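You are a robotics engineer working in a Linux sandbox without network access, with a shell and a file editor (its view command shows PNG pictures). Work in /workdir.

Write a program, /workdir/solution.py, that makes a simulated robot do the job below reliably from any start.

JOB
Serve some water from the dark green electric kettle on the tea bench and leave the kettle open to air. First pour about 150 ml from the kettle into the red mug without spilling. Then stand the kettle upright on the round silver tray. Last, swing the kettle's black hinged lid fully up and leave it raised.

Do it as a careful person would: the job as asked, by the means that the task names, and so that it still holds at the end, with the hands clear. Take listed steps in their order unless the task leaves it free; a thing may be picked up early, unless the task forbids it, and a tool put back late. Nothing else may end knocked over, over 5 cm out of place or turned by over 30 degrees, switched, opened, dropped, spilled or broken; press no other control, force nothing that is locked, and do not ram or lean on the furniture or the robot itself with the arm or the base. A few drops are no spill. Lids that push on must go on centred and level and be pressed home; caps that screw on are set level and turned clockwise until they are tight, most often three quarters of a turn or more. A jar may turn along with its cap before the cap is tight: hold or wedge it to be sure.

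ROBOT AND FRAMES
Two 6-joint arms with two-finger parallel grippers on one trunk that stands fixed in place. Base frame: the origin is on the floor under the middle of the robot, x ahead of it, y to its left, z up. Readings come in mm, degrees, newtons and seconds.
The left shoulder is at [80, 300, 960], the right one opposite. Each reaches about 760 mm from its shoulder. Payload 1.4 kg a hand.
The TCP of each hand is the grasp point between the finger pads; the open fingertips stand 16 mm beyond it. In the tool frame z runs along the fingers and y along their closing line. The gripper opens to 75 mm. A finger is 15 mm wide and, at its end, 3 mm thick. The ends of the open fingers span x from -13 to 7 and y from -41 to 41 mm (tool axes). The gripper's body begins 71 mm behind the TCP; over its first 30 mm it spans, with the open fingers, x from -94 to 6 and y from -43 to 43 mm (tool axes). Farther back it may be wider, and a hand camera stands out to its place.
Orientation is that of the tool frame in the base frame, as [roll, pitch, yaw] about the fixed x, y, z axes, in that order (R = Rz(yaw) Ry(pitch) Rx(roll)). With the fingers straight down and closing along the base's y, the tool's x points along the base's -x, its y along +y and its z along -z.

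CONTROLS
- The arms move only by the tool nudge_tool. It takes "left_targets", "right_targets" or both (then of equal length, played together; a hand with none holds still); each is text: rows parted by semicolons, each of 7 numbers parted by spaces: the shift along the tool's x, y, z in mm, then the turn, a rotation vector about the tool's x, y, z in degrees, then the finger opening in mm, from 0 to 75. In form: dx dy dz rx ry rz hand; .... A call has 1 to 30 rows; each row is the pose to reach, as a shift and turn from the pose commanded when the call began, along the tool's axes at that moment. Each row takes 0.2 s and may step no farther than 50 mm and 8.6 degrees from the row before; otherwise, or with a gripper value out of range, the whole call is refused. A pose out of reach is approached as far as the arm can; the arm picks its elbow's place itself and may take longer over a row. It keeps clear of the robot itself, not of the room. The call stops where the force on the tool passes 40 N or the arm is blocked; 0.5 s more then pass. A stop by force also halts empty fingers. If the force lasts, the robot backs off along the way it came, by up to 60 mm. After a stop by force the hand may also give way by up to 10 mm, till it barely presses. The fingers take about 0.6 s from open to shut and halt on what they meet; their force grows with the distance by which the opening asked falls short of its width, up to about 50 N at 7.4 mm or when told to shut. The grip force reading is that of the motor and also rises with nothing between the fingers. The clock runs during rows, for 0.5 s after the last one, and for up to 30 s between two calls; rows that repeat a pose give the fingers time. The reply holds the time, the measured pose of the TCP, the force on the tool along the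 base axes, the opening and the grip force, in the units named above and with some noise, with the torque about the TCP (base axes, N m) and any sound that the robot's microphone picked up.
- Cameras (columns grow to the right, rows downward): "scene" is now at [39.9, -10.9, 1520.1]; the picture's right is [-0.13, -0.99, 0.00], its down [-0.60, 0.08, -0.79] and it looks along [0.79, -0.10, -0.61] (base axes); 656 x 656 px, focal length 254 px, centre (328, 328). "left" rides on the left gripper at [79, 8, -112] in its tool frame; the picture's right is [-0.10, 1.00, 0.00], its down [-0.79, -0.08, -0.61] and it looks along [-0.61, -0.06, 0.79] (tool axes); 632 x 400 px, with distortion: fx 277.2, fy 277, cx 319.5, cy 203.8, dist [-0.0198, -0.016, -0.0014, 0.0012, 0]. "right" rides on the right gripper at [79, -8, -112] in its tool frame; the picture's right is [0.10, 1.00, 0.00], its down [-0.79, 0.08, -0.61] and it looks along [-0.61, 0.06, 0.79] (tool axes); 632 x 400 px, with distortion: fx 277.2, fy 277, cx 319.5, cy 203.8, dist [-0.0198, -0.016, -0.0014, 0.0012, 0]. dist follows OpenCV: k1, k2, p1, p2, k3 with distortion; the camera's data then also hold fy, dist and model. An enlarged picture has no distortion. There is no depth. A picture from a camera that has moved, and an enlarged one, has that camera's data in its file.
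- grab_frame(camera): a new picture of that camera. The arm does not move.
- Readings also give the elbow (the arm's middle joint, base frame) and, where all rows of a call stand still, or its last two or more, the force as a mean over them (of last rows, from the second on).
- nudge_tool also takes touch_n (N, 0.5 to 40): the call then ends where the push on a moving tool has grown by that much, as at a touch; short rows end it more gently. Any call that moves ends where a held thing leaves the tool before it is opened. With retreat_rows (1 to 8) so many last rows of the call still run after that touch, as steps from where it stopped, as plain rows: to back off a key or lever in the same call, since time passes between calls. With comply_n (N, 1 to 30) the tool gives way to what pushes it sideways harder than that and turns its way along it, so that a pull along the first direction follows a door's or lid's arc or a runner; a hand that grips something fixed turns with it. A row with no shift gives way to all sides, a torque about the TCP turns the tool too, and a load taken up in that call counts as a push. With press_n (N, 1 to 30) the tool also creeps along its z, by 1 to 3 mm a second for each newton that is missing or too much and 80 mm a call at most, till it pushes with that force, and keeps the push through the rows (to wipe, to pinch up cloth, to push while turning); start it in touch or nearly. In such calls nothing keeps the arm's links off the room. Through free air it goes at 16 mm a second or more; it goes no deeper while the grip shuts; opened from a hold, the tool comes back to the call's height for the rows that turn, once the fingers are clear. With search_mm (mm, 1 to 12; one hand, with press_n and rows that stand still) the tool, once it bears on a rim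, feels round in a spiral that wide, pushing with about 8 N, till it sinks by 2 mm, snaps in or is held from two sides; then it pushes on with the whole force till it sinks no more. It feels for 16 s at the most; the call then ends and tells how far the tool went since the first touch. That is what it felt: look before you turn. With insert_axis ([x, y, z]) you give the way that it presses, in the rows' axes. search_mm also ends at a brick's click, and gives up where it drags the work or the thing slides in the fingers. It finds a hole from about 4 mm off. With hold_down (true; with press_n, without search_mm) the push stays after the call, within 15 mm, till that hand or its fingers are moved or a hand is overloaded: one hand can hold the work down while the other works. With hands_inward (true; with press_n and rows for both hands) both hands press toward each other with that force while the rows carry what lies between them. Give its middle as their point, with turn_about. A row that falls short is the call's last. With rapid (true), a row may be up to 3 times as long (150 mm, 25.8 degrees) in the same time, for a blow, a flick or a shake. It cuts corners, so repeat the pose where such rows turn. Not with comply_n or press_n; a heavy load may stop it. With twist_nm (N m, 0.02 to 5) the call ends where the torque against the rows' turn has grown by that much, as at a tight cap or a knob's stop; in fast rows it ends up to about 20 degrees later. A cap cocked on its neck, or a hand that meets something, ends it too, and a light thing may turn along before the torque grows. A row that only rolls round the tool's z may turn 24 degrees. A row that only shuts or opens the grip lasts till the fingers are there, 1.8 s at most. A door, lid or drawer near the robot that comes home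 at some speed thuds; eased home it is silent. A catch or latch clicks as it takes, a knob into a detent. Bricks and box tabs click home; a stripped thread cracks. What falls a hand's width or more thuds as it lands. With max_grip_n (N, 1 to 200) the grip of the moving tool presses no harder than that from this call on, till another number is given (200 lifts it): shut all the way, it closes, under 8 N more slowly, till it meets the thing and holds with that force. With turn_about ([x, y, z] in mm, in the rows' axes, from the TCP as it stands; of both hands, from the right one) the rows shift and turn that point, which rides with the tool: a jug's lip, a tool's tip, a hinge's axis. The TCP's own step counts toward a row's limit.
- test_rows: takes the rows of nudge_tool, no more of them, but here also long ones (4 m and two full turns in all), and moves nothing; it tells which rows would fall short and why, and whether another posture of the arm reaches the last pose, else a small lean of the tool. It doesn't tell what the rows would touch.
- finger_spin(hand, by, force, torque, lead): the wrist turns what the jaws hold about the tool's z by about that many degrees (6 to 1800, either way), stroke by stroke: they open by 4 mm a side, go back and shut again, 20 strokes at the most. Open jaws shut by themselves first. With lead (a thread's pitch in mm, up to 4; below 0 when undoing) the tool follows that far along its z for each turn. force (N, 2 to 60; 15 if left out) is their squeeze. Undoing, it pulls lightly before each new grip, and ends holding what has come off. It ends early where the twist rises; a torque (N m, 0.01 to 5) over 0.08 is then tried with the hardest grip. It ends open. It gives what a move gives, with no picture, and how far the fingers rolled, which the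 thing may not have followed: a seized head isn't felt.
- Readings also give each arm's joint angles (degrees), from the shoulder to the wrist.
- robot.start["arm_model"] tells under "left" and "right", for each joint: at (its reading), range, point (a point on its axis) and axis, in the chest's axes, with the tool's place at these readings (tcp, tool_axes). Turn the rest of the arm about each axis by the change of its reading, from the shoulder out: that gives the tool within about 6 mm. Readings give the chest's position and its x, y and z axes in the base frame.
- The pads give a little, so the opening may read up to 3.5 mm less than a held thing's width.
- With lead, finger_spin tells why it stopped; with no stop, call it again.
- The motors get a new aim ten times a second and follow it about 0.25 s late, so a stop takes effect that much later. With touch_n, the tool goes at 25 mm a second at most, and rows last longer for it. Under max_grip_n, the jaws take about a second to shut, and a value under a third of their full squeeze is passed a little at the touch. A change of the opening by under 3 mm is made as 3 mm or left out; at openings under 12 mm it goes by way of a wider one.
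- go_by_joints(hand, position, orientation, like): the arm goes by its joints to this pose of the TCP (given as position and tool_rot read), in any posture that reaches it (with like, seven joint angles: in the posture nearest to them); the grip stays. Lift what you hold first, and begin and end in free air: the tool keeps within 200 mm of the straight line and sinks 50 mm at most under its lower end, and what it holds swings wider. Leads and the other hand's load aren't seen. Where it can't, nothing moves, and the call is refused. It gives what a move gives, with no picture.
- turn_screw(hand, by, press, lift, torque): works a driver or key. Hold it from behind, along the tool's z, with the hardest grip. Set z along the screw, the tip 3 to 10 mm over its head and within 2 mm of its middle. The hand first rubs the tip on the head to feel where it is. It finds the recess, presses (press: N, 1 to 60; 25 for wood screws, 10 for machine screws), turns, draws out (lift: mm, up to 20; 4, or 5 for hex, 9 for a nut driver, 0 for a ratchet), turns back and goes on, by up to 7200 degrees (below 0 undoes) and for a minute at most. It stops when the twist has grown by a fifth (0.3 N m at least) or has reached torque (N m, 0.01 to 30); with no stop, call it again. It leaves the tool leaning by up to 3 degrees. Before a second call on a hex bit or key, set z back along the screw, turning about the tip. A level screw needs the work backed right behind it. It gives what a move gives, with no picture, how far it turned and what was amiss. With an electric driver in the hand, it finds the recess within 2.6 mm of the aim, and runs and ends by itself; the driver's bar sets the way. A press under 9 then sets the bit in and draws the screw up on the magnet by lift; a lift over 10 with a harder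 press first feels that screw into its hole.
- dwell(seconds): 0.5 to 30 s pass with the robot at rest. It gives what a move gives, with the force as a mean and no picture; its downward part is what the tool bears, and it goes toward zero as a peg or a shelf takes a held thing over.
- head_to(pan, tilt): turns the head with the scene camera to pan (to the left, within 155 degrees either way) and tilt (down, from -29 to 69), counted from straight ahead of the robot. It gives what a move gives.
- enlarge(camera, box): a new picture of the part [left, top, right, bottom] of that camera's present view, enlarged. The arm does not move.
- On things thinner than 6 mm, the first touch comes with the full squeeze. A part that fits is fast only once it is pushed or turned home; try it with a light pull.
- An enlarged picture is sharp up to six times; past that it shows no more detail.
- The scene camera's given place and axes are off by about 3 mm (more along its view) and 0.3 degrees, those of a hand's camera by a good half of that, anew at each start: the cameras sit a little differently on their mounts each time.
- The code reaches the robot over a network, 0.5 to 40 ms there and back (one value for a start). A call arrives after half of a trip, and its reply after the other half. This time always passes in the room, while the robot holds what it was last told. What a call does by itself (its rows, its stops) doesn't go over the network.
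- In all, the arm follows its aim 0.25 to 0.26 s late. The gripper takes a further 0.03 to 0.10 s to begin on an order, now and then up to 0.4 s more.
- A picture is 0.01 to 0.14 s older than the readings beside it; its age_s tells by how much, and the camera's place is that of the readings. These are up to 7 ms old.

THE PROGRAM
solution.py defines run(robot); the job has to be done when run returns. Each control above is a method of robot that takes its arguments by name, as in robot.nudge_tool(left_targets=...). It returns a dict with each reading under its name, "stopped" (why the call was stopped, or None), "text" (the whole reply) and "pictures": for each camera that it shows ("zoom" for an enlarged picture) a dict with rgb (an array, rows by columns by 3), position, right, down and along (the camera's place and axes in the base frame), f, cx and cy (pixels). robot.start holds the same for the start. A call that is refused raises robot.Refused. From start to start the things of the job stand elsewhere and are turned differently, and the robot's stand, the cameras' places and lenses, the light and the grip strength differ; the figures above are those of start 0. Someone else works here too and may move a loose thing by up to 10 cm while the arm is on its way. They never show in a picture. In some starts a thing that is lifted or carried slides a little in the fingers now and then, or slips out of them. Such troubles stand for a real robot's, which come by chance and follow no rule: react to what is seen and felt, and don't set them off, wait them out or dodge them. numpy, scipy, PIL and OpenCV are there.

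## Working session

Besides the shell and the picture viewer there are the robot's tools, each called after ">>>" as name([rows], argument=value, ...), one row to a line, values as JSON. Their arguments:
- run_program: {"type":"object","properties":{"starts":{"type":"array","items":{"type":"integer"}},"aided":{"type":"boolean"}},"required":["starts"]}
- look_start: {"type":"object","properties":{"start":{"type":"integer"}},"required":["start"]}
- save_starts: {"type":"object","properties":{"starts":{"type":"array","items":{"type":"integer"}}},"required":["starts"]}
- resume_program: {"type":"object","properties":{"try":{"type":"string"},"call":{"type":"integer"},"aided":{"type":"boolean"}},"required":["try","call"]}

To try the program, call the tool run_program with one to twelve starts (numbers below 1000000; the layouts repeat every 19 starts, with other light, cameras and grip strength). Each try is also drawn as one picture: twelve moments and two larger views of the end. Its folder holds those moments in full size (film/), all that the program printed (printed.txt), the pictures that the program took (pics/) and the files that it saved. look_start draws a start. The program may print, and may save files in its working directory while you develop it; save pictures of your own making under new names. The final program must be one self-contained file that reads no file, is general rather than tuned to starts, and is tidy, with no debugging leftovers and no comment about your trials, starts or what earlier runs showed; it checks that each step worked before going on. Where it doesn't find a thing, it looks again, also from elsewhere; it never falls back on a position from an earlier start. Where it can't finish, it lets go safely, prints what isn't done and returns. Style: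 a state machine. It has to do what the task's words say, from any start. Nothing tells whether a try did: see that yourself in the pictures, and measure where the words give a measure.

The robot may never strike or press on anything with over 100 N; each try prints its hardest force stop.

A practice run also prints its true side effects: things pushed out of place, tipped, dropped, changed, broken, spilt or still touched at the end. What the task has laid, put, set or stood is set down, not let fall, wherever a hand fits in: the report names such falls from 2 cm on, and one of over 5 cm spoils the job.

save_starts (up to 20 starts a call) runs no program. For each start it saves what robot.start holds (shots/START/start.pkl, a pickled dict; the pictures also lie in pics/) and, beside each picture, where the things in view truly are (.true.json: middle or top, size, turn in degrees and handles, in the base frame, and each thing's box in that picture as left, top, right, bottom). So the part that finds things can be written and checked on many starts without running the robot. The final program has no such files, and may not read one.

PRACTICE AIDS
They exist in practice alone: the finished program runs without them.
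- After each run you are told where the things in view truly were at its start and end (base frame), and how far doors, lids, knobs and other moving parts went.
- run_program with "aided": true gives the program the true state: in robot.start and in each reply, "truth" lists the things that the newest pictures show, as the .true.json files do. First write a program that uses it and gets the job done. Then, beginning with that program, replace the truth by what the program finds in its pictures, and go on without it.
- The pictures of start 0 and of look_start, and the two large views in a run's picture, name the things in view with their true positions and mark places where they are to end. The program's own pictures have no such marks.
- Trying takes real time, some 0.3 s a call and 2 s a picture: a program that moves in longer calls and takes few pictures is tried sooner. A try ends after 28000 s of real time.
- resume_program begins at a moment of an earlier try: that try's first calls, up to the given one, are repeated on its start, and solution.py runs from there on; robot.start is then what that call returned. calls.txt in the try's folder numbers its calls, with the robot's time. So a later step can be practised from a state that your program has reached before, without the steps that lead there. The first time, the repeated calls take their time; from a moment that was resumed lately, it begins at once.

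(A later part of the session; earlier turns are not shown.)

```bash
cd /workdir && wc -l src/* && cat src/f_plan.py
```

```text
  191 src/a_math.py
  172 src/c_vision.py
  183 src/d_things.py
  209 src/e_arm.py
  252 src/f_plan.py
  460 src/g_job.py
   58 src/x_truth.py
  195 src/y_dev.py
 1720 total

# ---------------------------------------------------------------- planning

def handle_grip(angle, pitch, depth=7.0):
    """The tool on the handle, in the kettle's frame; at angle 0 the fingers point at the kettle's middle."""
    return pose(rot([0, 1, 0], BAR_SLANT) @ hand_axes(180 + angle, pitch), BAR) @ shift(z=depth)


def knob_grip(pitch):
    """The tool on the lid's knob, with the fingers along the hinge."""
    return pose(hand_axes(90, pitch), KNOB - (3 + min(0, pitch) / 4) * UP) @ shift(z=0.5 * max(0, pitch) + 2)


NEAR, FAR = 48.0, 88.0      # how far before a grip the hand stops to look
LOOKOUT = shift(50, 0, -125)    # from here, before the knob, the hand's camera sees most of the kettle
SINK, HOLD_SINK = 22.0, 13.0    # how much farther the narrowed fingers go for a deep grip on the handle


def backed(T, distance=FAR, sink=0.0):
    """The tool drawn back from T, and up once the fingers are clear."""
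    return shift(z=np.interp(distance, [0, NEAR, FAR], [0, 4, 30])) @ T @ shift(z=-distance - sink)


# The fingers take the handle from the side, so that pouring is a roll of the hand. With the wrist bent far
# aside, the kettle hangs close to the forearm and weighs least on the soft joints.
CARRY_GRIP, CARRY_WRIST = handle_grip(-90, 0, 12 + SINK), -80.0
WEIGHT, MASS_CENTRE, LIFT = 10.5, np.array([5.0, 0, 75]), 48.0
FIRST_TILT, LAST_TILT = 52.0, 104.0
EASY_SAG = 70.0             # an arm that ends a move much farther than this below its aim counts as blocked


def carried(links, point, place, tilt=0.0, wrist=CARRY_WRIST):
    """The carried kettle's pose with its point at the place, its spout tilted down, and the wrist bent as given."""
    R = rot([0, 1, 0], -tilt)
    T = pose(R, -R @ point) @ CARRY_GRIP
    yaw = wrist - bearing(T[:3, 2])
    aside = -(rot(UP, yaw) @ apply(T, [-links.OFFSET, 0, -links.HAND]))[1]
    way = place - links.base
    R = rot(UP, yaw + bearing(way) - math.degrees(math.asin(np.clip(aside / math.hypot(way[0], way[1]), -1, 1)))) @ R
    return pose(R, place - R @ point)


def pouring(links, spout, mug, tilt, wrist):
    """The kettle's pose at this tilt, with its spout over the mug and its foot off the bench."""
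    over = mug + max(MUG_HEIGHT + 21, SPOUT[2] * math.cos(math.radians(tilt)) + LIFT) * UP
    backward = bearing(carried(links, spout, over, tilt, wrist)[:, 1]) - 90
    return carried(links, spout, over + rot(UP, backward) @ [np.interp(tilt, [35, 62], [50, 18]), 3, 0], tilt, wrist)


def swung(roll, yaw):
    """The kettle's pose in the tool's frame when it has swung round in the fingers."""
    return inv(CARRY_GRIP) @ pose(rot([1, 0, 0], roll) @ rot(UP, yaw), BAR) @ shift(*-BAR)


def settling(K, held):
    """The poses of the kettle and of the tool once it has turned upright from K, where it leans on the edge of its foot."""
    upright = standing(K[:3, 3] - BODY[0, 0] * math.sin(math.radians(lean(K))) * UP, bearing(K[:, 0]))
    return upright, shift(*apply(upright, BAR) - apply(K, BAR)) @ K @ inv(held)


def sag(links, q, held, weight=WEIGHT):
    """How far the command must lead the tool to bear the kettle, which has the pose held in the tool's frame."""
    lead = links.offset(q, weight * UP, apply(held, MASS_CENTRE))
    return gap(links.tool(q), links.tool(q + lead))[0]


def tug(K, pull):
    """The loads of the left hand, which pulls the knob of the kettle at K, and of the right one, which keeps the kettle standing."""
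    back, hinge = K[:3, 0], K[:3, 1]
    down, across = max(0.0, pull - 4), pull / 4
    couple = 0.014 * pull + 0.1235 * down - 0.112 * across + 0.15
    return np.r_[pull * UP - across * back, 0.5 * hinge], np.r_[across * back - down * UP, -couple * hinge]


class Layout:
    """Where the things stand, and the plans that follow from it."""

    def __init__(self):
        self.kettle = self.mug = self.tray = self.edge = None
        self.lid = 0.0

    def depth(self, points):
        """How far behind the bench's front edge."""
        return points @ self.edge[0] - self.edge[1]

    def kettle_balls(self):
        lid = placed(lid_pose(self.lid), np.array([[0, 0, 200, 62.0]])) if self.lid > 4 else NOTHING
        return placed(self.kettle, np.vstack([KETTLE_BALLS, lid]))

    def on_tray(self):
        return np.linalg.norm((self.kettle[:3, 3] - self.tray)[:2]) < 35 and lean(self.kettle) < 4

    def clearance(self, *others):
        """A function for the gap that balls leave to the others, the mug, the tray, the bench and all that stands at its back."""
        things = np.vstack([*others, placed(shift(*self.mug), MUG_BALLS), placed(shift(*self.tray), TRAY_BALLS)])

        def gap_left(balls):
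            above, depth = balls[:, 2] - balls[:, 3] - BENCH, self.depth(balls[:, :3]) + balls[:, 3]
            return min(room(balls, things), above.min() + 10, np.maximum(above - 250, 280 - depth).min(), (450 - depth).min())

        return gap_left

    def ease(self, links, poses, *others):
        """How freely an arm takes all these poses: the least of its joint margins and of its gaps, a degree for 1.5 mm."""
        joints = [links.solve(T) for T in poses]
        least = min(map(links.margin, joints))
        if least < 0:
            return least
        gap_left = self.clearance(*others)
        return min(least, min(gap_left(links.balls(q, 54)) for q in joints) / 1.5)

    def lifting_spot(self, links):
        """A free place near the kettle where the arm can bear it."""
        here = self.kettle[:3, 3]
        if np.linalg.norm(here - self.tray) < TRAY_RADIUS + BODY[0, 0]:
            return here
        steps = np.stack(np.meshgrid(*[np.arange(-240.0, 241, 10)] * 2, [0.0]), -1).reshape(-1, 3)
        ways = here + np.linspace(0, 1, 8)[:, None, None] * steps
        fits = (self.depth(ways[-1]) > min(82, self.depth(here) - 1)) & (self.depth(ways[-1]) < max(self.depth(here), 130) + 1)
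        reach = np.linalg.norm(ways[-1] - links.base, axis=1)
        cost = np.maximum(reach - 570, 0) + np.maximum(470 - reach, 0) + 0.3 * np.linalg.norm(steps, axis=1)
        for thing in (self.tray, self.mug):
            distances = np.linalg.norm(ways - thing, axis=2)
            fits &= (distances > min(230, np.linalg.norm(here - thing) - 1)).all(0)
            cost += 3 * np.maximum(235 - distances[-1], 0)
        return ways[-1][np.argmin(np.where(fits, cost, np.inf))]

    def slide_to(self, goal):
        """The kettle's poses on the bench from here to the goal, with the handle passing on the robot's side."""
        here, a, b = self.kettle[:3, 3], bearing(self.kettle[:, 0]) % 360, bearing(goal[:, 0]) % 360
        n = int(max(abs(b - a) / 4, np.linalg.norm(goal[:3, 3] - here) / 12)) + 2
        return [standing(here + s * (goal[:3, 3] - here), a + s * (b - a)) for s in np.linspace(0, 1, n)]

    def can_take(self, links, K):
        T = K @ CARRY_GRIP
        return self.ease(links, [T, backed(T, FAR, SINK)]) > 4 and -74 < links.solve(T)[4] < 30 and links.margin(links.solve(T)) > 8

    def turning(self, arms):
        """The arm, grip and slide that bring the kettle farthest toward where the right arm can take it."""
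        right = arms[1].links
        path = self.slide_to(carried(right, np.zeros(3), self.lifting_spot(right), wrist=-56))
        options = []
        for arm, angle, pitch in itertools.product(arms, range(-90, 91, 15), (12, 24)):
            grip = handle_grip(angle, pitch)
            least = self.ease(arm.links, [backed(path[0] @ grip)])
            for n, K in enumerate(path):
                T = K @ grip
                least = min(least, self.ease(arm.links, [T]), 105 - abs(wrap(bearing(T[:, 2]) - bearing(self.edge[0]))))
                if least < 6:
                    break
                ease = min(least, self.ease(arm.links, [backed(T)]))
                if n > 0 and ease >= 6:
                    score = 100 * n / (len(path) - 1) + 30 * self.can_take(right, K) + min(ease, 25) - pitch / 3 - abs(angle) / 30
                    options.append((score, arm, grip, path[:n + 1]))
        if not options:
            raise Trouble("neither hand can get at the kettle's handle")
        return max(options, key=lambda option: option[0])[1:]

    def route(self, links, A, B, held):
        """Tool poses that carry the kettle from A to above B: low, but well over the mug's height wherever that is near."""
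        poses = []
        for T in links.arc(A, B):
            foot = apply(T @ held, ring(BODY[0, 0], 0))
            distance = np.linalg.norm((foot - self.mug)[:, :2], axis=1).min()
            for spare in (50, 40, 30, 20):
                raised = shift(z=max(0.0, BENCH + np.interp(distance, [150, 270], [MUG_HEIGHT + spare, LIFT]) - foot[:, 2].min())) @ T
                if links.margin(links.solve(raised)) > 5:
                    break
            poses.append(raised)
        return [T for T in poses[:-1] if links.margin(links.solve(T)) > 0] + poses[-1:]

    def lifting(self, links, K, angles, *others):
        """The best score, with its grip, for the left hand to lead the lid of the kettle at K through these angles."""
        options = []
        for pitch in (8, 0, -5, -10):
            poses = [K @ lid_pose(a) @ knob_grip(pitch) for a in angles]
            ease = min(self.ease(links, poses, *others), self.ease(links, [poses[0] @ LOOKOUT, backed(poses[0]), backed(poses[-1])]))
            options.append((min(ease, 12) + (pitch + 10) / 4 - 50 * (ease < 3), knob_grip(pitch)))
        return max(options, key=lambda option: option[0])

    def unlatching(self, arms, K):
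        """The best score, with its grips, for the right hand to hold the kettle at K while the left one tugs at the lid."""
        left, right = (arm.links for arm in arms)
        options = []
        for angle in range(-75, -29, 15):
            hold = shift(z=-15) @ handle_grip(angle, 10, 12 + HOLD_SINK)
            poses = [K @ hold, backed(K @ hold, FAR, HOLD_SINK)]
            ease = self.ease(right, poses)
            if ease > 3:
                score, knob = self.lifting(left, K, (0, 30), *(right.balls(right.solve(T), 22) for T in poses))
                options.append((score + min(ease - 12, 0) - angle / 6, hold, knob))
        return max(options, key=lambda option: option[0], default=(-99, None, None))

    def opening(self, arms, K, unlatched=False):
        """The score for all that remains to be done to the lid; below zero it cannot be done."""
        swing = self.lifting(arms[0].links, K, np.linspace(self.lid, LID_OPEN + 6, 3))[0]
        return swing if unlatched or swing < 0 else min(swing + 5, self.unlatching(arms, K)[0])

    def touchdown(self, links, held, place, scores):
        """The best pose in which to set the kettle down at the place: as upright as the wrist can hold it, at a yaw that scores."""
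        now, options = CARRY_GRIP @ held, []
        for (yaw, score), share in itertools.product(scores.items(), (1.0, 0.7, 0.4, 0.0)):
            K = blend(standing(place, yaw - bearing(now[:, 0])) @ pose(now[:3, :3], np.zeros(3)), standing(place, yaw), share)
            K = shift(z=BODY[0, 0] * math.sin(math.radians(lean(K)))) @ K
            T, end = K @ inv(held), settling(K, held)[1]
            ease = self.ease(links, [shift(z=LIFT) @ T, T, end, backed(end, NEAR, SINK), backed(end, FAR, SINK)])
            if ease > 0:
                options.append((score - 2 * lean(K) + 3 * min(ease, 6) - max(0, sag(links, links.solve(T), held) - 85) / 3, K))
        if not options:
            raise Trouble("the right arm cannot stand the kettle there")
        return max(options, key=lambda option: option[0])[1]

    def landing(self, arms, held):
        """The pose in which to set the kettle down on the tray, turned so that its lid can be opened."""
        away = self.tray - arms[0].links.base
        place = self.tray + 4 * UP - np.clip(np.linalg.norm(away) - 670, 0, 15) * heading(bearing(away))
        scores = {yaw: max(-20, self.opening(arms, standing(place, yaw))) for yaw in range(-175, -89, 5)}
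        return self.touchdown(arms[1].links, held, place, scores)

    def putting_back(self, links, held):
        """The pose in which to set the kettle down where it last stood, turned so that it can be taken again."""
        place = self.kettle[:3, 3]
        return self.touchdown(links, held, place, {yaw: 15 * self.can_take(links, standing(place, yaw)) for yaw in range(-175, -79, 5)})

    def pouring_wrist(self, links, spout):
        """The wrist's bend for pouring: the most that reaches all tilts."""
        def margin(wrist):
            return min(8, *(links.margin(links.solve(pouring(links, spout, self.mug, tilt, wrist) @ CARRY_GRIP))
                            for tilt in (FIRST_TILT, 70, LAST_TILT)))

        return max(range(-72, -19, 6), key=margin)

    def viewpoint(self, arm, kettles, others, aims):
        """Joints from which the arm's camera looks steeply into the mug and sees the kettles' tops well beside its own fingers."""
        links, mouth = arm.links, self.mug + MUG_HEIGHT * UP
        wanted = np.vstack([ring(44, 0)[::15] + mouth] + [apply(K, [SPOUT, KNOB]) for K in kettles])
        gap_left = self.clearance(others, aims, *(placed(K, KETTLE_BALLS) for K in kettles))

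        def misfit(q):
            camera, balls = links.tool(q) @ arm.mount, links.balls(q, 0)
            eye, local = camera[:3, 3], apply(inv(camera), wanted)
            slope = math.degrees(math.asin(unit(eye - mouth)[2]))
            outside = np.maximum(np.abs(local[:, :2] / np.maximum(local[:, 2:], 1)) - [0.88, 0.52], 0).ravel()
            return np.r_[max(0, 54 - slope) / 3, 30 * outside, max(0, 45 - gap_left(balls)) / 2,
                         np.maximum(16 - sight_gaps(eye, wanted, balls[:-len(links.CAMERA)]), 0) / 4,
                         np.maximum(10 - sight_gaps(eye, wanted[:7], others), 0) / 6]

        toward = bearing(mouth - links.base)
        bounds = links.LOW + [8, 8, 27, 8, 8, 6], links.HIGH - 6
        results = [least_squares(misfit, [toward + 10, 40, 32, 20, aside, roll], bounds=bounds, x_scale=10, max_nfev=40)
                   for roll in (-105, -35, 35, 105) for aside in (-30, 20)]
        return min(results, key=lambda result: result.cost).x
```

```bash
cd /workdir && sed -n 1,420p src/g_job.py
```

```text
# ---------------------------------------------------------------- the job

SERVING, ML_PER_DEGREE = 150.0, 21.0
OPENING = 52.0


class Job:
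    """A state machine. Each state does one step, checks it, and returns the next state."""

    def __init__(self, robot):
        self.robot = robot
        self.left, self.right = self.arms = Arm(robot, "left"), Arm(robot, "right")
        self.head, self.layout = Head(robot, self.arms), Layout()
        self.engaged = {}           # the arms whose fingers are at the kettle, and how deep
        self.held = None            # the kettle's pose in the right tool's frame, while it is carried
        self.tipping = None         # the kettle's tilt, while its spout is over the mug
        self.wrist = CARRY_WRIST
        self.water = 0.0            # ml seen in the mug
        self.poured = self.lid_touched = self.unlatched = False
        self.troubles = self.rounds = self.regrips = self.swings = 0

    def run(self):
        state = self.prepare
        while state:
            try:
                state = state()
            except (Trouble, self.robot.Refused) as trouble:
                print("Trouble in %s: %s" % (state.__name__, trouble))
                self.troubles += 1
                state = self.recover if self.troubles < 9 else self.give_up if self.troubles < 12 else None
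        print("\n".join("Not done: " + step for step in self.steps_left()) or "Done: about %.0f ml poured." % self.water)

    def steps_left(self):
        layout = self.layout
        steps = {"pouring the water into the mug": self.water > SERVING - 20,
                 "standing the kettle on the tray": self.held is None and layout.kettle is not None and layout.on_tray(),
                 "raising the lid": layout.lid > LID_OPEN - 8}
        return [step for step, done in steps.items() if not done]

    # ------------------------------------------------------------ states

    def prepare(self):
        for arm in self.arms:
            arm.follow(list(np.linspace(arm.goal, arm.rest, 30)[1:]), Arm.FREE)
        return self.survey

    def survey(self):
        """Finds the things anew, with the hands clear, and chooses the next step by what it sees."""
        layout = self.layout
        kettle = mug = tray = None
        for pan, tilt in ((0, 45), (22, 40), (-22, 40), (0, 58)):
            self.robot.head_to(pan=pan, tilt=tilt)
            self.head.wide()
            kettle = self.find_kettle() if kettle is None else kettle
            mug = self.find_mug() if mug is None else mug
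            tray = self.find_tray() if tray is None else tray
            if kettle is not None and mug is not None and tray is not None:
                break
        else:
            raise Trouble("the kettle, the mug and the tray are not all to be seen")
        layout.kettle, layout.mug, layout.tray = kettle, mug, tray
        layout.edge = layout.edge or front_edge(self.head.whole, [kettle[:3, 3], mug, tray])
        self.rounds += 1
        if self.rounds > 16 or self.troubles > 6:
            return None
        self.unlatched = self.unlatched or layout.lid > 10
        if self.poured and layout.on_tray():
            if layout.lid > LID_OPEN - (4 if self.swings < 3 else 8):
                return None
            if layout.opening(self.arms, kettle, self.unlatched) >= 0:
                return self.swing if self.unlatched else self.unlatch
        return self.take if layout.can_take(self.right.links, kettle) else self.turn

    def turn(self):
        """Slides the kettle round on the bench so that the right hand can take it."""
        arm, grip, path = self.layout.turning(self.arms)
        self.grasp(arm, grip)
        self.slide(arm, grip, path)
        self.let_go(arm)
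        self.park(arm)
        return self.survey

    def take(self):
        right, layout = self.right, self.layout
        self.grasp(right, CARRY_GRIP, SINK)
        self.slide(right, CARRY_GRIP, layout.slide_to(carried(right.links, np.zeros(3), layout.lifting_spot(right.links))))
        self.held = inv(CARRY_GRIP)
        if self.poured:
            return self.place
        self.haul(self.before_mug(), 1)
        return self.put_back if self.askew(self.held) else self.carry

    def put_back(self):
        """Stands the kettle where it last stood, to take it anew."""
        right, layout = self.right, self.layout
        self.regrips += 1
        self.haul(shift(z=LIFT) @ layout.putting_back(right.links, self.held) @ inv(self.held), -1)
        self.set_down(layout.putting_back(right.links, self.held))
        self.park(right)
        return self.survey

    def carry(self):
        """Brings the kettle, tilted but not yet pouring, above the place from which it pours."""
        right = self.right
        self.mug_moved()
        right.trace(self.layout.route(right.links, right.target, self.before_mug(), self.held), Arm.LOADED, self.load())
        right.settle(5)
        return self.aim

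    def aim(self):
        """Sets the left camera where it sees into the mug, and lines it up by the mug."""
        left, right, layout = self.left, self.right, self.layout
        tools = [right.target] + [self.tipped(layout.mug, tilt) for tilt in (FIRST_TILT, 75, 100)]
        joints = [right.joints_for(T) for T in tools]
        others, aims = (np.vstack([right.links.balls(q, right.width) for q in way])
                        for way in (joints, [right.lead(q, self.load()) for q in joints]))
        viewpoint = layout.viewpoint(left, [T @ self.held for T in tools[1:]], np.vstack([others, self.kettle_balls()]), aims)
        left.travel(viewpoint, layout.clearance(right.balls(), self.kettle_balls()), 0.0)
        left.settle()
        if self.mug_moved():
            self.park(left)
            return self.carry
        mug, mouth = shift(*layout.mug), shift(z=MUG_HEIGHT)
        view = left.look(right.balls())
        reds = sorted(patches(view, RED, BENCH + 45, 1500, 14000), key=lambda place: np.linalg.norm(place - layout.mug))
        view = left.look(right.balls(), (reds + [layout.mug])[0], 130)
        seen = self.mug_in(view, [shift(*place[:2], BENCH) for place in reds[:1]] + around(mug, 30))
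        left.correct(seen @ mouth, mug @ mouth, 10.0)
        left.follow([viewpoint], Arm.GENTLE)
        return self.pour

    def pour(self):
        """Tilts in steps that cannot overfill the mug, keeping the spout over it, till the mug holds the serving."""
        left, right, layout = self.left, self.right, self.layout
        mug, in_hand, place = shift(*layout.mug), self.held, layout.mug
        self.tipping = FIRST_TILT
        right.line(self.tipped(place, self.tipping), Arm.LOADED)
        right.settle(3)
        for _ in range(120):
            mouth = apply(mug, MUG_HEIGHT * UP)
            view = left.look(right.balls(), (mouth + apply(right.pose @ in_hand, [-20, 0, 160])) / 2, 160)
            mug = self.mug_in(view, around(mug, 25))
            kettle = self.kettle_over(view, mug, right.pose @ in_hand)
            in_hand = inv(right.pose) @ kettle
            view.balls = np.vstack([view.balls, placed(kettle, KETTLE_BALLS[2:4])])
            least, most = water_in(view, mug)
            self.water = max(self.water, least)
            self.poured = self.water > SERVING - 6 or self.tipping >= LAST_TILT
            if self.poured or self.askew(in_hand):
                break
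            wanted = apply(right.target @ self.held, SPOUT) - place - MUG_HEIGHT * UP
            miss = wanted - (apply(kettle, SPOUT) - apply(mug, MUG_HEIGHT * UP))
            place = place + 0.8 * miss
            step = max(min(8, 60 - self.tipping), np.clip(0.75 * (SERVING - most) / ML_PER_DEGREE, 0.3, 2))
            self.tip(place, self.tipping + step * (np.linalg.norm(miss) < 9))
            if self.tipping > 60:
                right.read(self.robot.dwell(seconds=2.5))
        self.tip(place, FIRST_TILT)
        self.tipping = None
        if self.askew(in_hand):
            self.held = in_hand
        self.park(left)
        return self.place if self.poured else self.put_back

    def place(self):
        right, layout = self.right, self.layout
        self.tray_moved()
        self.haul(shift(z=LIFT) @ layout.landing(self.arms, self.held) @ inv(self.held), -1)
        if self.tray_moved():
            return self.place
        self.set_down(layout.landing(self.arms, self.held))
        self.park(right)
        return self.survey

    def unlatch(self):
        """Tugs at the knob, harder each time, while the right hand holds the kettle down, till the lid comes free."""
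        left, right, K = self.left, self.right, self.layout.kettle
        _, hold, knob = self.layout.unlatching(self.arms, K)
        self.reach(left, knob, lookout=LOOKOUT)
        self.grasp(right, hold, HOLD_SINK)
        self.shut(left)
        left.centre, right.centre = apply(inv(knob), KNOB), np.array([0, 0, -12 - HOLD_SINK])
        self.lid_touched, pull = True, 0.0
        for most in range(12, 33, 4):
            pulls = np.r_[np.linspace(pull, most, 11)[1:], [most] * 6, np.linspace(most, 2.2, 11)[1:]]
            nudge(self.robot, {arm: [arm.aim(arm.goal, tug(K, pull)[i]) for pull in pulls] for i, arm in enumerate(self.arms)})
            pull = pulls[-1]
            self.unlatched = left.pose[2, 3] > left.target[2, 3] + 12 or self.lid_in_hand(0.0) >= LID_AJAR
            if self.unlatched:
                break
        left.line(shift(z=8 * self.unlatched) @ left.target, Arm.CREEP)
        self.release()
        if not self.unlatched:
            raise Trouble("the lid does not come free")
        return self.survey

    def swing(self):
        """Leads the unlatched lid by its knob round the hinge, up to its stop."""
        left, layout = self.left, self.layout
        if layout.lid <= 10:
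            layout.lid = LID_AJAR
        knob = layout.lifting(left.links, layout.kettle, np.linspace(layout.lid, LID_OPEN + 6, 3))[1]
        self.reach(left, lid_pose(layout.lid) @ knob, lookout=LOOKOUT)
        self.shut(left)
        K = left.target @ inv(lid_pose(layout.lid) @ knob)
        self.swings += 1

        def lead_to(angle):
            left.trace([K @ lid_pose(a) @ knob for a in np.linspace(layout.lid, angle, 12)], Arm.GENTLE)
            layout.lid = min(angle, LID_OPEN)

        if layout.lid < 15:
            lead_to(15.0)
            if self.lid_in_hand(15.0) <= 5:
                layout.lid, self.unlatched = 0.0, False
                raise Trouble("the lid does not rise")
        for angle in (45.0, 70.0, LID_OPEN + 0.5 * self.swings):
            if angle > layout.lid:
                lead_to(angle)
                K = shift(*0.8 * (left.pose - left.target)[:3, 3]) @ K      # give way to the hinge
        self.let_go(left, 46.0)
        self.park(left)
        return self.survey

    def recover(self):
        """Goes on with the kettle if it is still in the hand; else clears the hands and looks again."""
        self.poured = self.poured or self.water > SERVING - 20
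        if self.held is None or self.right.width < 12:
            self.held = self.tipping = None
            self.release()
            return self.survey
        if self.tipping is not None:
            self.tip_back()
        self.park(self.left)
        return self.place if self.poured else self.put_back

    def give_up(self):
        """Stands the kettle where it last stood, and lets go."""
        if self.held is not None and self.right.width >= 12:
            self.set_down(self.layout.putting_back(self.right.links, self.held))
        self.held = None
        self.release()

    # ------------------------------------------------------------ looking

    def find_kettle(self):
        for place in patches(self.head.whole, GREEN, BENCH + 85, 3000, 60000)[:3]:
            view = self.head.close(place + 40 * UP, 240)
            kettle = kettle_near(view, place, (0.0, LID_OPEN) if self.lid_touched else (0.0,))
            if kettle is None:
                continue
            if self.lid_touched:
                self.layout.lid = lid_angle(view, kettle)
            if self.layout.kettle is None:
                self.head.rise += BENCH - kettle[2, 3]
                self.head.whole.frame[2, 3] += BENCH - kettle[2, 3]
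                kettle[2, 3] = BENCH
            return standing(kettle[:3, 3], bearing(kettle[:, 0]))

    def find_mug(self):
        for place in patches(self.head.whole, RED, BENCH + 45, 1500, 14000)[:4]:
            view = self.head.close(place, 130, self.kettle_balls())
            mug = best_fit(view, mug_model, around(shift(*place[:2], BENCH), 15), spread([20, 20, 6], [0.3, 0.3, 0.01]))
            if mug is not None:
                return np.r_[mug[:2, 3], BENCH]

    def find_tray(self):
        for place in round_places(self.head.whole):
            view = self.head.close(place, 170, self.kettle_balls())
            tray = best_fit(view, tray_model, [shift(*place[:2], BENCH)], spread([12, 12, 1], [0.3, 0.3, 0.01]))
            if tray is not None:
                return np.r_[tray[:2, 3], BENCH]

    def mug_moved(self):
        self.head.wide()
        before, now = self.layout.mug, self.find_mug()
        if now is not None and np.linalg.norm(now - before) > 12:
            self.layout.mug = now
        return self.layout.mug is not before

    def tray_moved(self):
        self.head.wide()
        before, now = self.layout.tray, self.find_tray()
        if now is not None and np.linalg.norm(now - before) > 8:
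            self.layout.tray = now
        return self.layout.tray is not before

    def mug_in(self, view, guesses):
        mug = best_fit(view, mug_model, guesses, spread(20, [2, 2, 0.01], MUG_HEIGHT * UP))
        if mug is None:
            raise Trouble("the left camera does not see the mug")
        return mug

    def kettle_over(self, view, mug, expected):
        """The pouring kettle's pose. The view tells well in what direction the spout lies, and the right arm how high."""
        score, share, steady = fit(view, kettle_model, expected, spread(2, 0.6, SPOUT))
        jumps = [fit(view, kettle_model, T, spread(10, 3, SPOUT)) for T in around(expected, 25)]
        kettle = best_of([(1.4 * score, share, steady)] + jumps)
        if kettle is None:
            kettle = self.swung_kettle(view)
        if kettle is None:
            raise Trouble("the kettle is not seen over the mug")
        spout = apply(kettle, SPOUT)
        excess = spout[2] - mug[2, 3] - apply(self.right.pose @ self.held, SPOUT)[2] + BENCH
        sight = spout - view.frame[:3, 3]
        return shift(*sight * (np.clip(excess, -5, 5) - excess) / sight[2]) @ kettle

    def lid_in_hand(self, expected):
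        """The angle of the slightly open lid, seen from the hand at its knob."""
        view = self.left.look(self.right.balls())
        kettle = best_fit(view, partial(kettle_model, lid=expected), around(self.layout.kettle, 8), spread(8, 2, KNOB))
        if kettle is None:
            raise Trouble("the left camera does not see the kettle")
        return lid_angle(view, kettle, 30)

    def kettle_balls(self):
        if self.held is not None:
            return placed(self.right.pose @ self.held, KETTLE_BALLS)
        return NOTHING if self.layout.kettle is None else self.layout.kettle_balls()

    def swung_kettle(self, view):
        """The pose of a carried kettle that has swung round in the fingers, or None."""
        guesses = [self.right.pose @ swung(roll, yaw) for roll, yaw in itertools.product(range(-48, 25, 12), repeat=2)]
        return best_fit(view, partial(kettle_model, lid=self.layout.lid), guesses, spread(10, 6, BAR), 0.72)

    def askew(self, held):
        """Whether the kettle hangs too crooked to pour from."""
        return gap(held, inv(CARRY_GRIP))[1] > 18 + 3 * self.regrips

    def check_load(self):
        """Sees that the kettle hangs in the hand, and how."""
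        if self.right.width < 12:
            raise Trouble("the kettle is not in the hand")
        believed = self.right.pose @ self.held
        view = self.head.close(apply(believed, 110 * UP), 210)
        kettle = best_fit(view, partial(kettle_model, lid=self.layout.lid), around(believed, 15), spread(10, 4, BAR), 0.72)
        if kettle is None:
            kettle = self.swung_kettle(view)
        if kettle is not None:
            self.held = inv(self.right.pose) @ kettle
        self.right.centre = apply(self.held, MASS_CENTRE)

    # ------------------------------------------------------------ handling

    def other(self, arm):
        return self.right if arm is self.left else self.left

    def load(self):
        return np.r_[(WEIGHT - self.water / 100) * UP, 0, 0, 0]

    def spout(self):
        """Where the spout is, in the frame of a kettle held just as planned."""
        return apply(CARRY_GRIP @ self.held, SPOUT)

    def tipped(self, mug, tilt):
        return pouring(self.right.links, self.spout(), mug, tilt, self.wrist) @ CARRY_GRIP

    def before_mug(self):
        self.wrist = self.layout.pouring_wrist(self.right.links, self.spout())
        return self.tipped(self.layout.mug, FIRST_TILT)

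    def tip(self, mug, tilt):
        tilts = np.linspace(self.tipping, tilt, int(abs(tilt - self.tipping) / 2) + 2)[1:]
        self.right.trace([self.tipped(mug, t) for t in tilts], Arm.CREEP if tilt >= self.tipping else Arm.LOADED, self.load())
        self.tipping = tilt

    def tip_back(self):
        self.tip(self.layout.mug, FIRST_TILT)
        self.tipping = None

    def line_up(self, arm, grip, scatter):
        """Sets the arm's idea of its pose right by how its camera sees the kettle, and tells by how much."""
        K, model = self.layout.kettle, partial(kettle_model, lid=self.layout.lid)
        arm.settle()
        seen = best_fit(arm.look(self.other(arm).balls()), model, around(K, scatter), spread(scatter, 1 + scatter / 8, BAR))
        miss = math.inf if seen is None else gap(K @ grip, seen @ grip)[0]
        if miss > 25 + 1.4 * scatter:
            raise Trouble("the kettle is not where it was")
        arm.correct(seen @ grip, K @ grip)
        return miss

    def reach(self, arm, grip, sink=0.0, lookout=None):
        """Brings the open fingers to the grip on the kettle, lining the hand up by its camera on the way."""
        layout, T = self.layout, self.layout.kettle @ grip
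        far, near = backed(T, FAR, sink), backed(T, NEAR, sink)
        clearance = layout.clearance(layout.kettle_balls(), self.other(arm).balls())
        arm.travel(arm.joints_for(far if lookout is None else T @ lookout), clearance, OPENING)
        self.line_up(arm, grip, 15)
        arm.trace(between(arm.target, far) + between(far, near), Arm.GENTLE)
        for _ in range(3):
            if self.line_up(arm, grip, 5) < 9:
                break
            arm.line(near, Arm.GENTLE)
        self.engaged[arm] = sink
        arm.line(backed(T, 0, sink), Arm.GENTLE)
        arm.settle()

    def shut(self, arm):
        arm.fingers(0.0)
        if not 14 < arm.width < 32:
            raise Trouble("the %s hand holds %.0f mm" % (arm.side, arm.width))
        arm.relax()

    def grasp(self, arm, grip, sink=0.0):
        """Takes the kettle by its handle."""
        self.reach(arm, grip, sink)
        if sink:
            arm.fingers(31.0)
            arm.line(self.layout.kettle @ grip, Arm.GENTLE)
            arm.settle(3, 1)
        self.shut(arm)

    def slide(self, arm, grip, path):
        """Slides the kettle over the bench, bearing a part of its weight."""
        arm.centre = apply(inv(grip), MASS_CENTRE)
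        share = min(0.75, EASY_SAG / max(sag(arm.links, arm.joints_for(K @ grip), inv(grip)) for K in path))
        arm.trace([K @ grip for K in path], Arm.GENTLE, share * self.load())
        self.layout.kettle = standing(np.r_[(arm.pose @ inv(grip))[:2, 3], BENCH], bearing((arm.pose @ inv(grip))[:, 0]))
```

```bash
cd /workdir && sed -n 420,470p src/g_job.py; cat /tmp/a2.py; cat src/e_arm.py
```

```text
    def haul(self, goal, order):
        """Carries the kettle toward the goal, to the first (order 1) or last (-1) place where it is easy to bear, and looks at it."""
        right, load = self.right, self.load()
        way = [right.joints_for(T) for T in self.layout.route(right.links, right.target, goal, self.held)]
        rest = min(range(len(way))[::order], key=lambda i: max(EASY_SAG, sag(right.links, way[i], self.held, load[2])))
        right.follow(way[:rest + 1], Arm.LOADED, load)
        right.settle(5)
        self.check_load()

    def set_down(self, K):
        """Lowers the kettle to the pose K, lets it turn upright in an eased grip, and lets go."""
        right, T = self.right, K @ inv(self.held)
        above = self.layout.route(right.links, right.target, shift(z=LIFT) @ T, self.held)
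        right.trace(above + between(above[-1], T), Arm.GENTLE, NO_LOAD)
        (self.layout.kettle, T), self.held = settling(K, self.held), None
        right.fingers(right.width + 2)
        right.line(T, Arm.CREEP)
        self.let_go(right)

    def let_go(self, arm, opening=36.0):
        arm.relax()
        arm.fingers(max(arm.grip, opening))
        T, sink = arm.target, self.engaged.pop(arm)
        arm.trace([backed(T, distance, sink) for distance in np.linspace(0, FAR, 10)], Arm.GENTLE)

    def park(self, arm):
        arm.travel(arm.rest, self.layout.clearance(self.kettle_balls(), self.other(arm).balls()), arm.grip)

    def release(self):
        """Takes both hands off the kettle and out of the way."""
        for arm in self.arms:
            if arm in self.engaged:
                self.let_go(arm)
        if self.layout.kettle is not None:
            for arm in self.arms:
                self.park(arm)


def run(robot):
    Job(robot).run()
import sys; sys.argv=['x']
exec(open('/workdir/dev/t3.py').read())
for s in range(19):
    w=layout(s); plan_turns(w); spot=w.lifting_spot(RL); w.kettle=carried(RL,np.zeros(3),spot); H=inv(CARRY_GRIP)
    wr=w.pouring_wrist(RL,SPOUT); B=pouring(RL,SPOUT,w.mug,FIRST_TILT,wr)@CARRY_GRIP
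    R=w.route(RL,w.kettle@CARRY_GRIP,B,H); Q=[RL.solve(T) for T in R]
    foot=lambda T:apply(T@H,ring(BODY[0,0],0))
    o='%2d route m%2d maxsag %3d endsag %2d clr %3d'%(s,min(map(RL.margin,Q)),max(sag(RL,q,H) for q in Q),sag(RL,Q[-1],H),foot(R[-1])[:,2].min()-BENCH)
    K=w.landing(arms,H); R=w.route(RL,B,shift(z=LIFT)@K@CARRY_GRIP,H); Q=[RL.solve(T) for T in R]
    o+=' | back m%2d maxsag %3d minsag %2d clr %3d yaw %d'%(min(map(RL.margin,Q)),max(sag(RL,q,H,9) for q in Q),min(sag(RL,q,H,9) for q in Q),foot(R[-1])[:,2].min()-BENCH,bearing(K[:,0]))
    for a in (-20,-37):
        h=swung(a,a)
        for f in (lambda:w.putting_back(RL,h),lambda:w.landing(arms,h)):
            try: K=f(); o+=' [y%d l%d s%d t%d]'%(bearing(K[:,0]),lean(K),sag(RL,RL.solve(K@inv(h)),h),w.can_take(RL,settling(K,h)[0]))
            except Trouble as e: o+=' [FAIL]'
    print(o)

# ---------------------------------------------------------------- arms and cameras

NO_LOAD = np.zeros(6)


class Trouble(Exception):
    """A step did not go as planned."""


def enlarged(robot, camera, whole, point=None, radius=0.0):
    """A new undistorted picture of all that the view shows, or of a ball in it."""
    box = np.r_[0, 0, whole.size]
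    if point is not None:
        middle, half = whole.project(point), radius * whole.f / max(50.0, apply(inv(whole.frame), point)[2])
        box = np.clip(np.r_[middle - half, middle + half], 0, np.tile(whole.size, 2))
        if min(box[2:] - box[:2]) < 16:
            raise Trouble("the %s camera does not face the work" % camera)
    return robot.enlarge(camera=camera, box=[int(v) for v in box])["pictures"]["zoom"]


def nudge(robot, plans, **options):
    """Plays each arm's rows of commanded poses."""
    reply = robot.nudge_tool(**{arm.side + "_targets": arm.targets(rows) for arm, rows in plans.items()}, **options)
    stop = reply["stopped"] or next((str(reply[key]) for key in reply if "out of reach" in key), None)
    for arm, rows in plans.items():
        arm.read(reply)
        arm.command = rows[-1]
        if stop:
            arm.command, arm.goal, arm.trim, arm.load = arm.reading, arm.joints, np.zeros(6), NO_LOAD
    if stop:
        raise Trouble(stop)


class Arm:
    """One soft arm. It aims past its goal by what its load, its friction and its misread joints take away."""

    FREE, GENTLE, LOADED, CREEP = (42.0, 7.5), (14.0, 4.0), (18.0, 3.0), (5.0, 1.5)     # mm and degrees a row

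    def __init__(self, robot, side):
        self.robot, self.side, self.links = robot, side, Linkage(side)
        self.bias, self.trim = np.zeros(6), np.zeros(6)
        self.load, self.centre = NO_LOAD, np.zeros(3)           # force and couple exerted, and the point of the force
        self.grip = 75.0
        self.read(robot.start)
        self.command, self.goal = self.reading, self.joints
        self.lens = View(robot.start["pictures"][side], NOTHING)
        self.mount = inv(self.reading) @ self.lens.frame
        self.rest = np.array([50 * self.links.sign, -55, 135, 20, 0, 0])

    def read(self, reply):
        key = self.side + "_"
        self.reading = pose(Rotation.from_euler("xyz", reply[key + "tool_rot"], degrees=True).as_matrix(), reply[key + "position"])
        self.angles = self.links.from_reading(reply[key + "joint angles"])
        self.width = reply[key + "grip_width"]

    @property
    def joints(self):
        return self.angles - self.bias

    @property
    def pose(self):
        return self.links.tool(self.joints)

    @property
    def target(self):
        return self.links.tool(self.goal)

    def balls(self):
        return self.links.balls(self.joints, self.width)

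    def look(self, others, point=None, radius=0.0):
        self.lens.frame = self.pose @ self.mount
        view = View(enlarged(self.robot, self.side, self.lens, point, radius),
                    np.vstack([self.balls()[:-len(Linkage.CAMERA)], others]))
        view.frame = self.pose @ inv(self.reading) @ view.frame
        return view

    def correct(self, seen, true, turn=1.0):
        """Takes note that what its camera saw at one pose truly has another; the seen turn is unsure by so many degrees."""
        joints, thing = self.joints, inv(self.pose) @ seen

        def misfit(change):
            D = inv(true) @ self.links.tool(joints + change) @ thing
            return np.r_[D[:3, 3] / 0.3, rotvec(D[:3, :3]) / turn, change / [1.5, 1.5, 1.5, 3, 3, 3]]

        change = least_squares(misfit, np.zeros(6)).x
        self.bias, self.goal = self.bias - change, self.goal + change

    def joints_for(self, T):
        q = self.links.solve(T)
        if self.links.margin(q) < 0:
            raise Trouble("a pose is out of the %s arm's reach" % self.side)
        return q

    def lead(self, q, load):
        """The joints to ask for so that the arm gets to q under the load."""
        return np.clip(q + self.bias + self.trim + self.links.offset(q, load[:3], self.centre, load[3:]), Linkage.LOW, Linkage.HIGH)

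    def aim(self, q, load):
        return self.links.tool(self.lead(q, load))

    def targets(self, rows):
        steps = [inv(self.command) @ T for T in rows]
        return "; ".join(" ".join("%.3f" % v for v in (*D[:3, 3], *rotvec(D[:3, :3]), self.grip)) for D in steps)

    def follow(self, path, pace, load=None):
        """Runs through the joint path at the pace, easing in and out. A load is taken up before the path, or given up after it."""
        load = self.load if load is None else load
        ramp = np.linspace(self.load, load, 5)[1:] if (load != self.load).any() else []
        if load[2] > self.load[2]:
            stages = [(self.goal, part) for part in ramp] + [(q, load) for q in path]
        else:
            stages = [(q, self.load) for q in path] + [(path[-1], part) for part in ramp]
        commands = [self.command] + [self.aim(*stage) for stage in stages]
        steps = [max(far / pace[0], angle / pace[1], 1e-6) for far, angle in map(gap, commands[:-1], commands[1:])]
        marks = np.concatenate([[0.0], np.cumsum(steps)])
        calls = math.ceil(marks[-1] * max(np.divide(pace, self.FREE)) / 27)     # rather go faster than halt on the way
        for call in range(calls):
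            length = marks[-1] / calls
            n = min(30, math.ceil(length) + (3 if length > 1.5 else 0))
            speed = np.minimum(np.minimum(np.arange(1, n + 1), np.arange(n, 0, -1)), 4.0)
            rows = []
            for at in length * (call + np.cumsum(speed) / speed.sum()):
                i = min(max(int(np.searchsorted(marks, at)), 1), len(steps))
                rows.append(blend(commands[i - 1], commands[i], min(1.0, (at - marks[i - 1]) / steps[i - 1])))
            nudge(self.robot, {self: rows})
        self.goal, self.load = path[-1], load

    def trace(self, poses, pace, load=None):
        self.follow([self.joints_for(T) for T in poses], pace, load)

    def line(self, T, pace, load=None):
        self.trace(between(self.target, T, 10.0, 2.0), pace, load)

    def settle(self, within=2.0, tries=3):
        """Trims the aim till the joints agree with the goal."""
        for _ in range(tries):
            far, angle = gap(self.pose, self.target)
            if far < within and angle < within / 2:
                return
            self.trim += 0.7 * np.clip(self.goal - self.joints, -4, 4)
            self.follow([self.goal], self.GENTLE)

    def relax(self):
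        """Stops pushing: the place where the tool has got to becomes the goal."""
        self.trim = np.zeros(6)
        self.follow([self.joints], self.GENTLE, NO_LOAD)

    def fingers(self, opening):
        self.grip = opening
        nudge(self.robot, {self: [self.command] * 4})

    def travel(self, goal, clearance, opening):
        """Goes to the joints by a way that keeps clear; clearance tells the gap that a set of balls leaves."""
        start = self.goal

        def gap_at(q):
            return clearance(self.links.balls(q, max(opening, self.width)))

        def leg(a, b):
            return list(np.linspace(a, b, int(np.abs(b - a).max() / 2.5) + 2)[1:])

        ends = [(q, gap_at(q) - 3) for q in (start, goal)]

        def free(a, b):
            return all(gap_at(q) > min(35, *(there + 0.5 * np.abs(q - end).max() for end, there in ends)) for q in leg(a, b))

        def stops():
            if free(start, goal):
                return []
            random = np.random.default_rng(2)
            vias = start + random.uniform(size=(400, 1)) * (goal - start) + random.normal(0, 25, (400, 6)) * random.uniform(0.2, 1.4, (400, 1))
            first, last = [], []
            for via in sorted(vias, key=lambda q: np.linalg.norm(q - start) + np.linalg.norm(q - goal)):
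                if self.links.margin(via) < 8 or gap_at(via) < 35:
                    continue
                out, home = free(start, via), free(via, goal)
                if out and home:
                    return [via]
                for pair in [[via, q] for q in last if out] + [[q, via] for q in first if home]:
                    if free(*pair):
                        return pair
                first, last = first + [via] * out, last + [via] * home
            raise Trouble("the %s arm finds no free way" % self.side)

        corners = [start, *stops(), goal]
        self.grip, self.trim = opening, np.zeros(6)
        for a, b in zip(corners, corners[1:]):
            self.follow(leg(a, b), self.FREE)


class Head:
    """The scene camera, with its height set right by things that stand on the bench."""

    def __init__(self, robot, arms):
        self.robot, self.arms, self.rise, self.whole = robot, arms, 0.0, None

    def view(self, picture, others=NOTHING):
        view = View(picture, np.vstack([arm.balls() for arm in self.arms] + [others]))
        view.frame[2, 3] += self.rise
        return view

    def wide(self):
        self.whole = self.view(self.robot.grab_frame(camera="scene")["pictures"]["scene"])
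        return self.whole

    def close(self, point, radius, others=NOTHING):
        return self.view(enlarged(self.robot, "scene", self.whole, point, radius), others)
```

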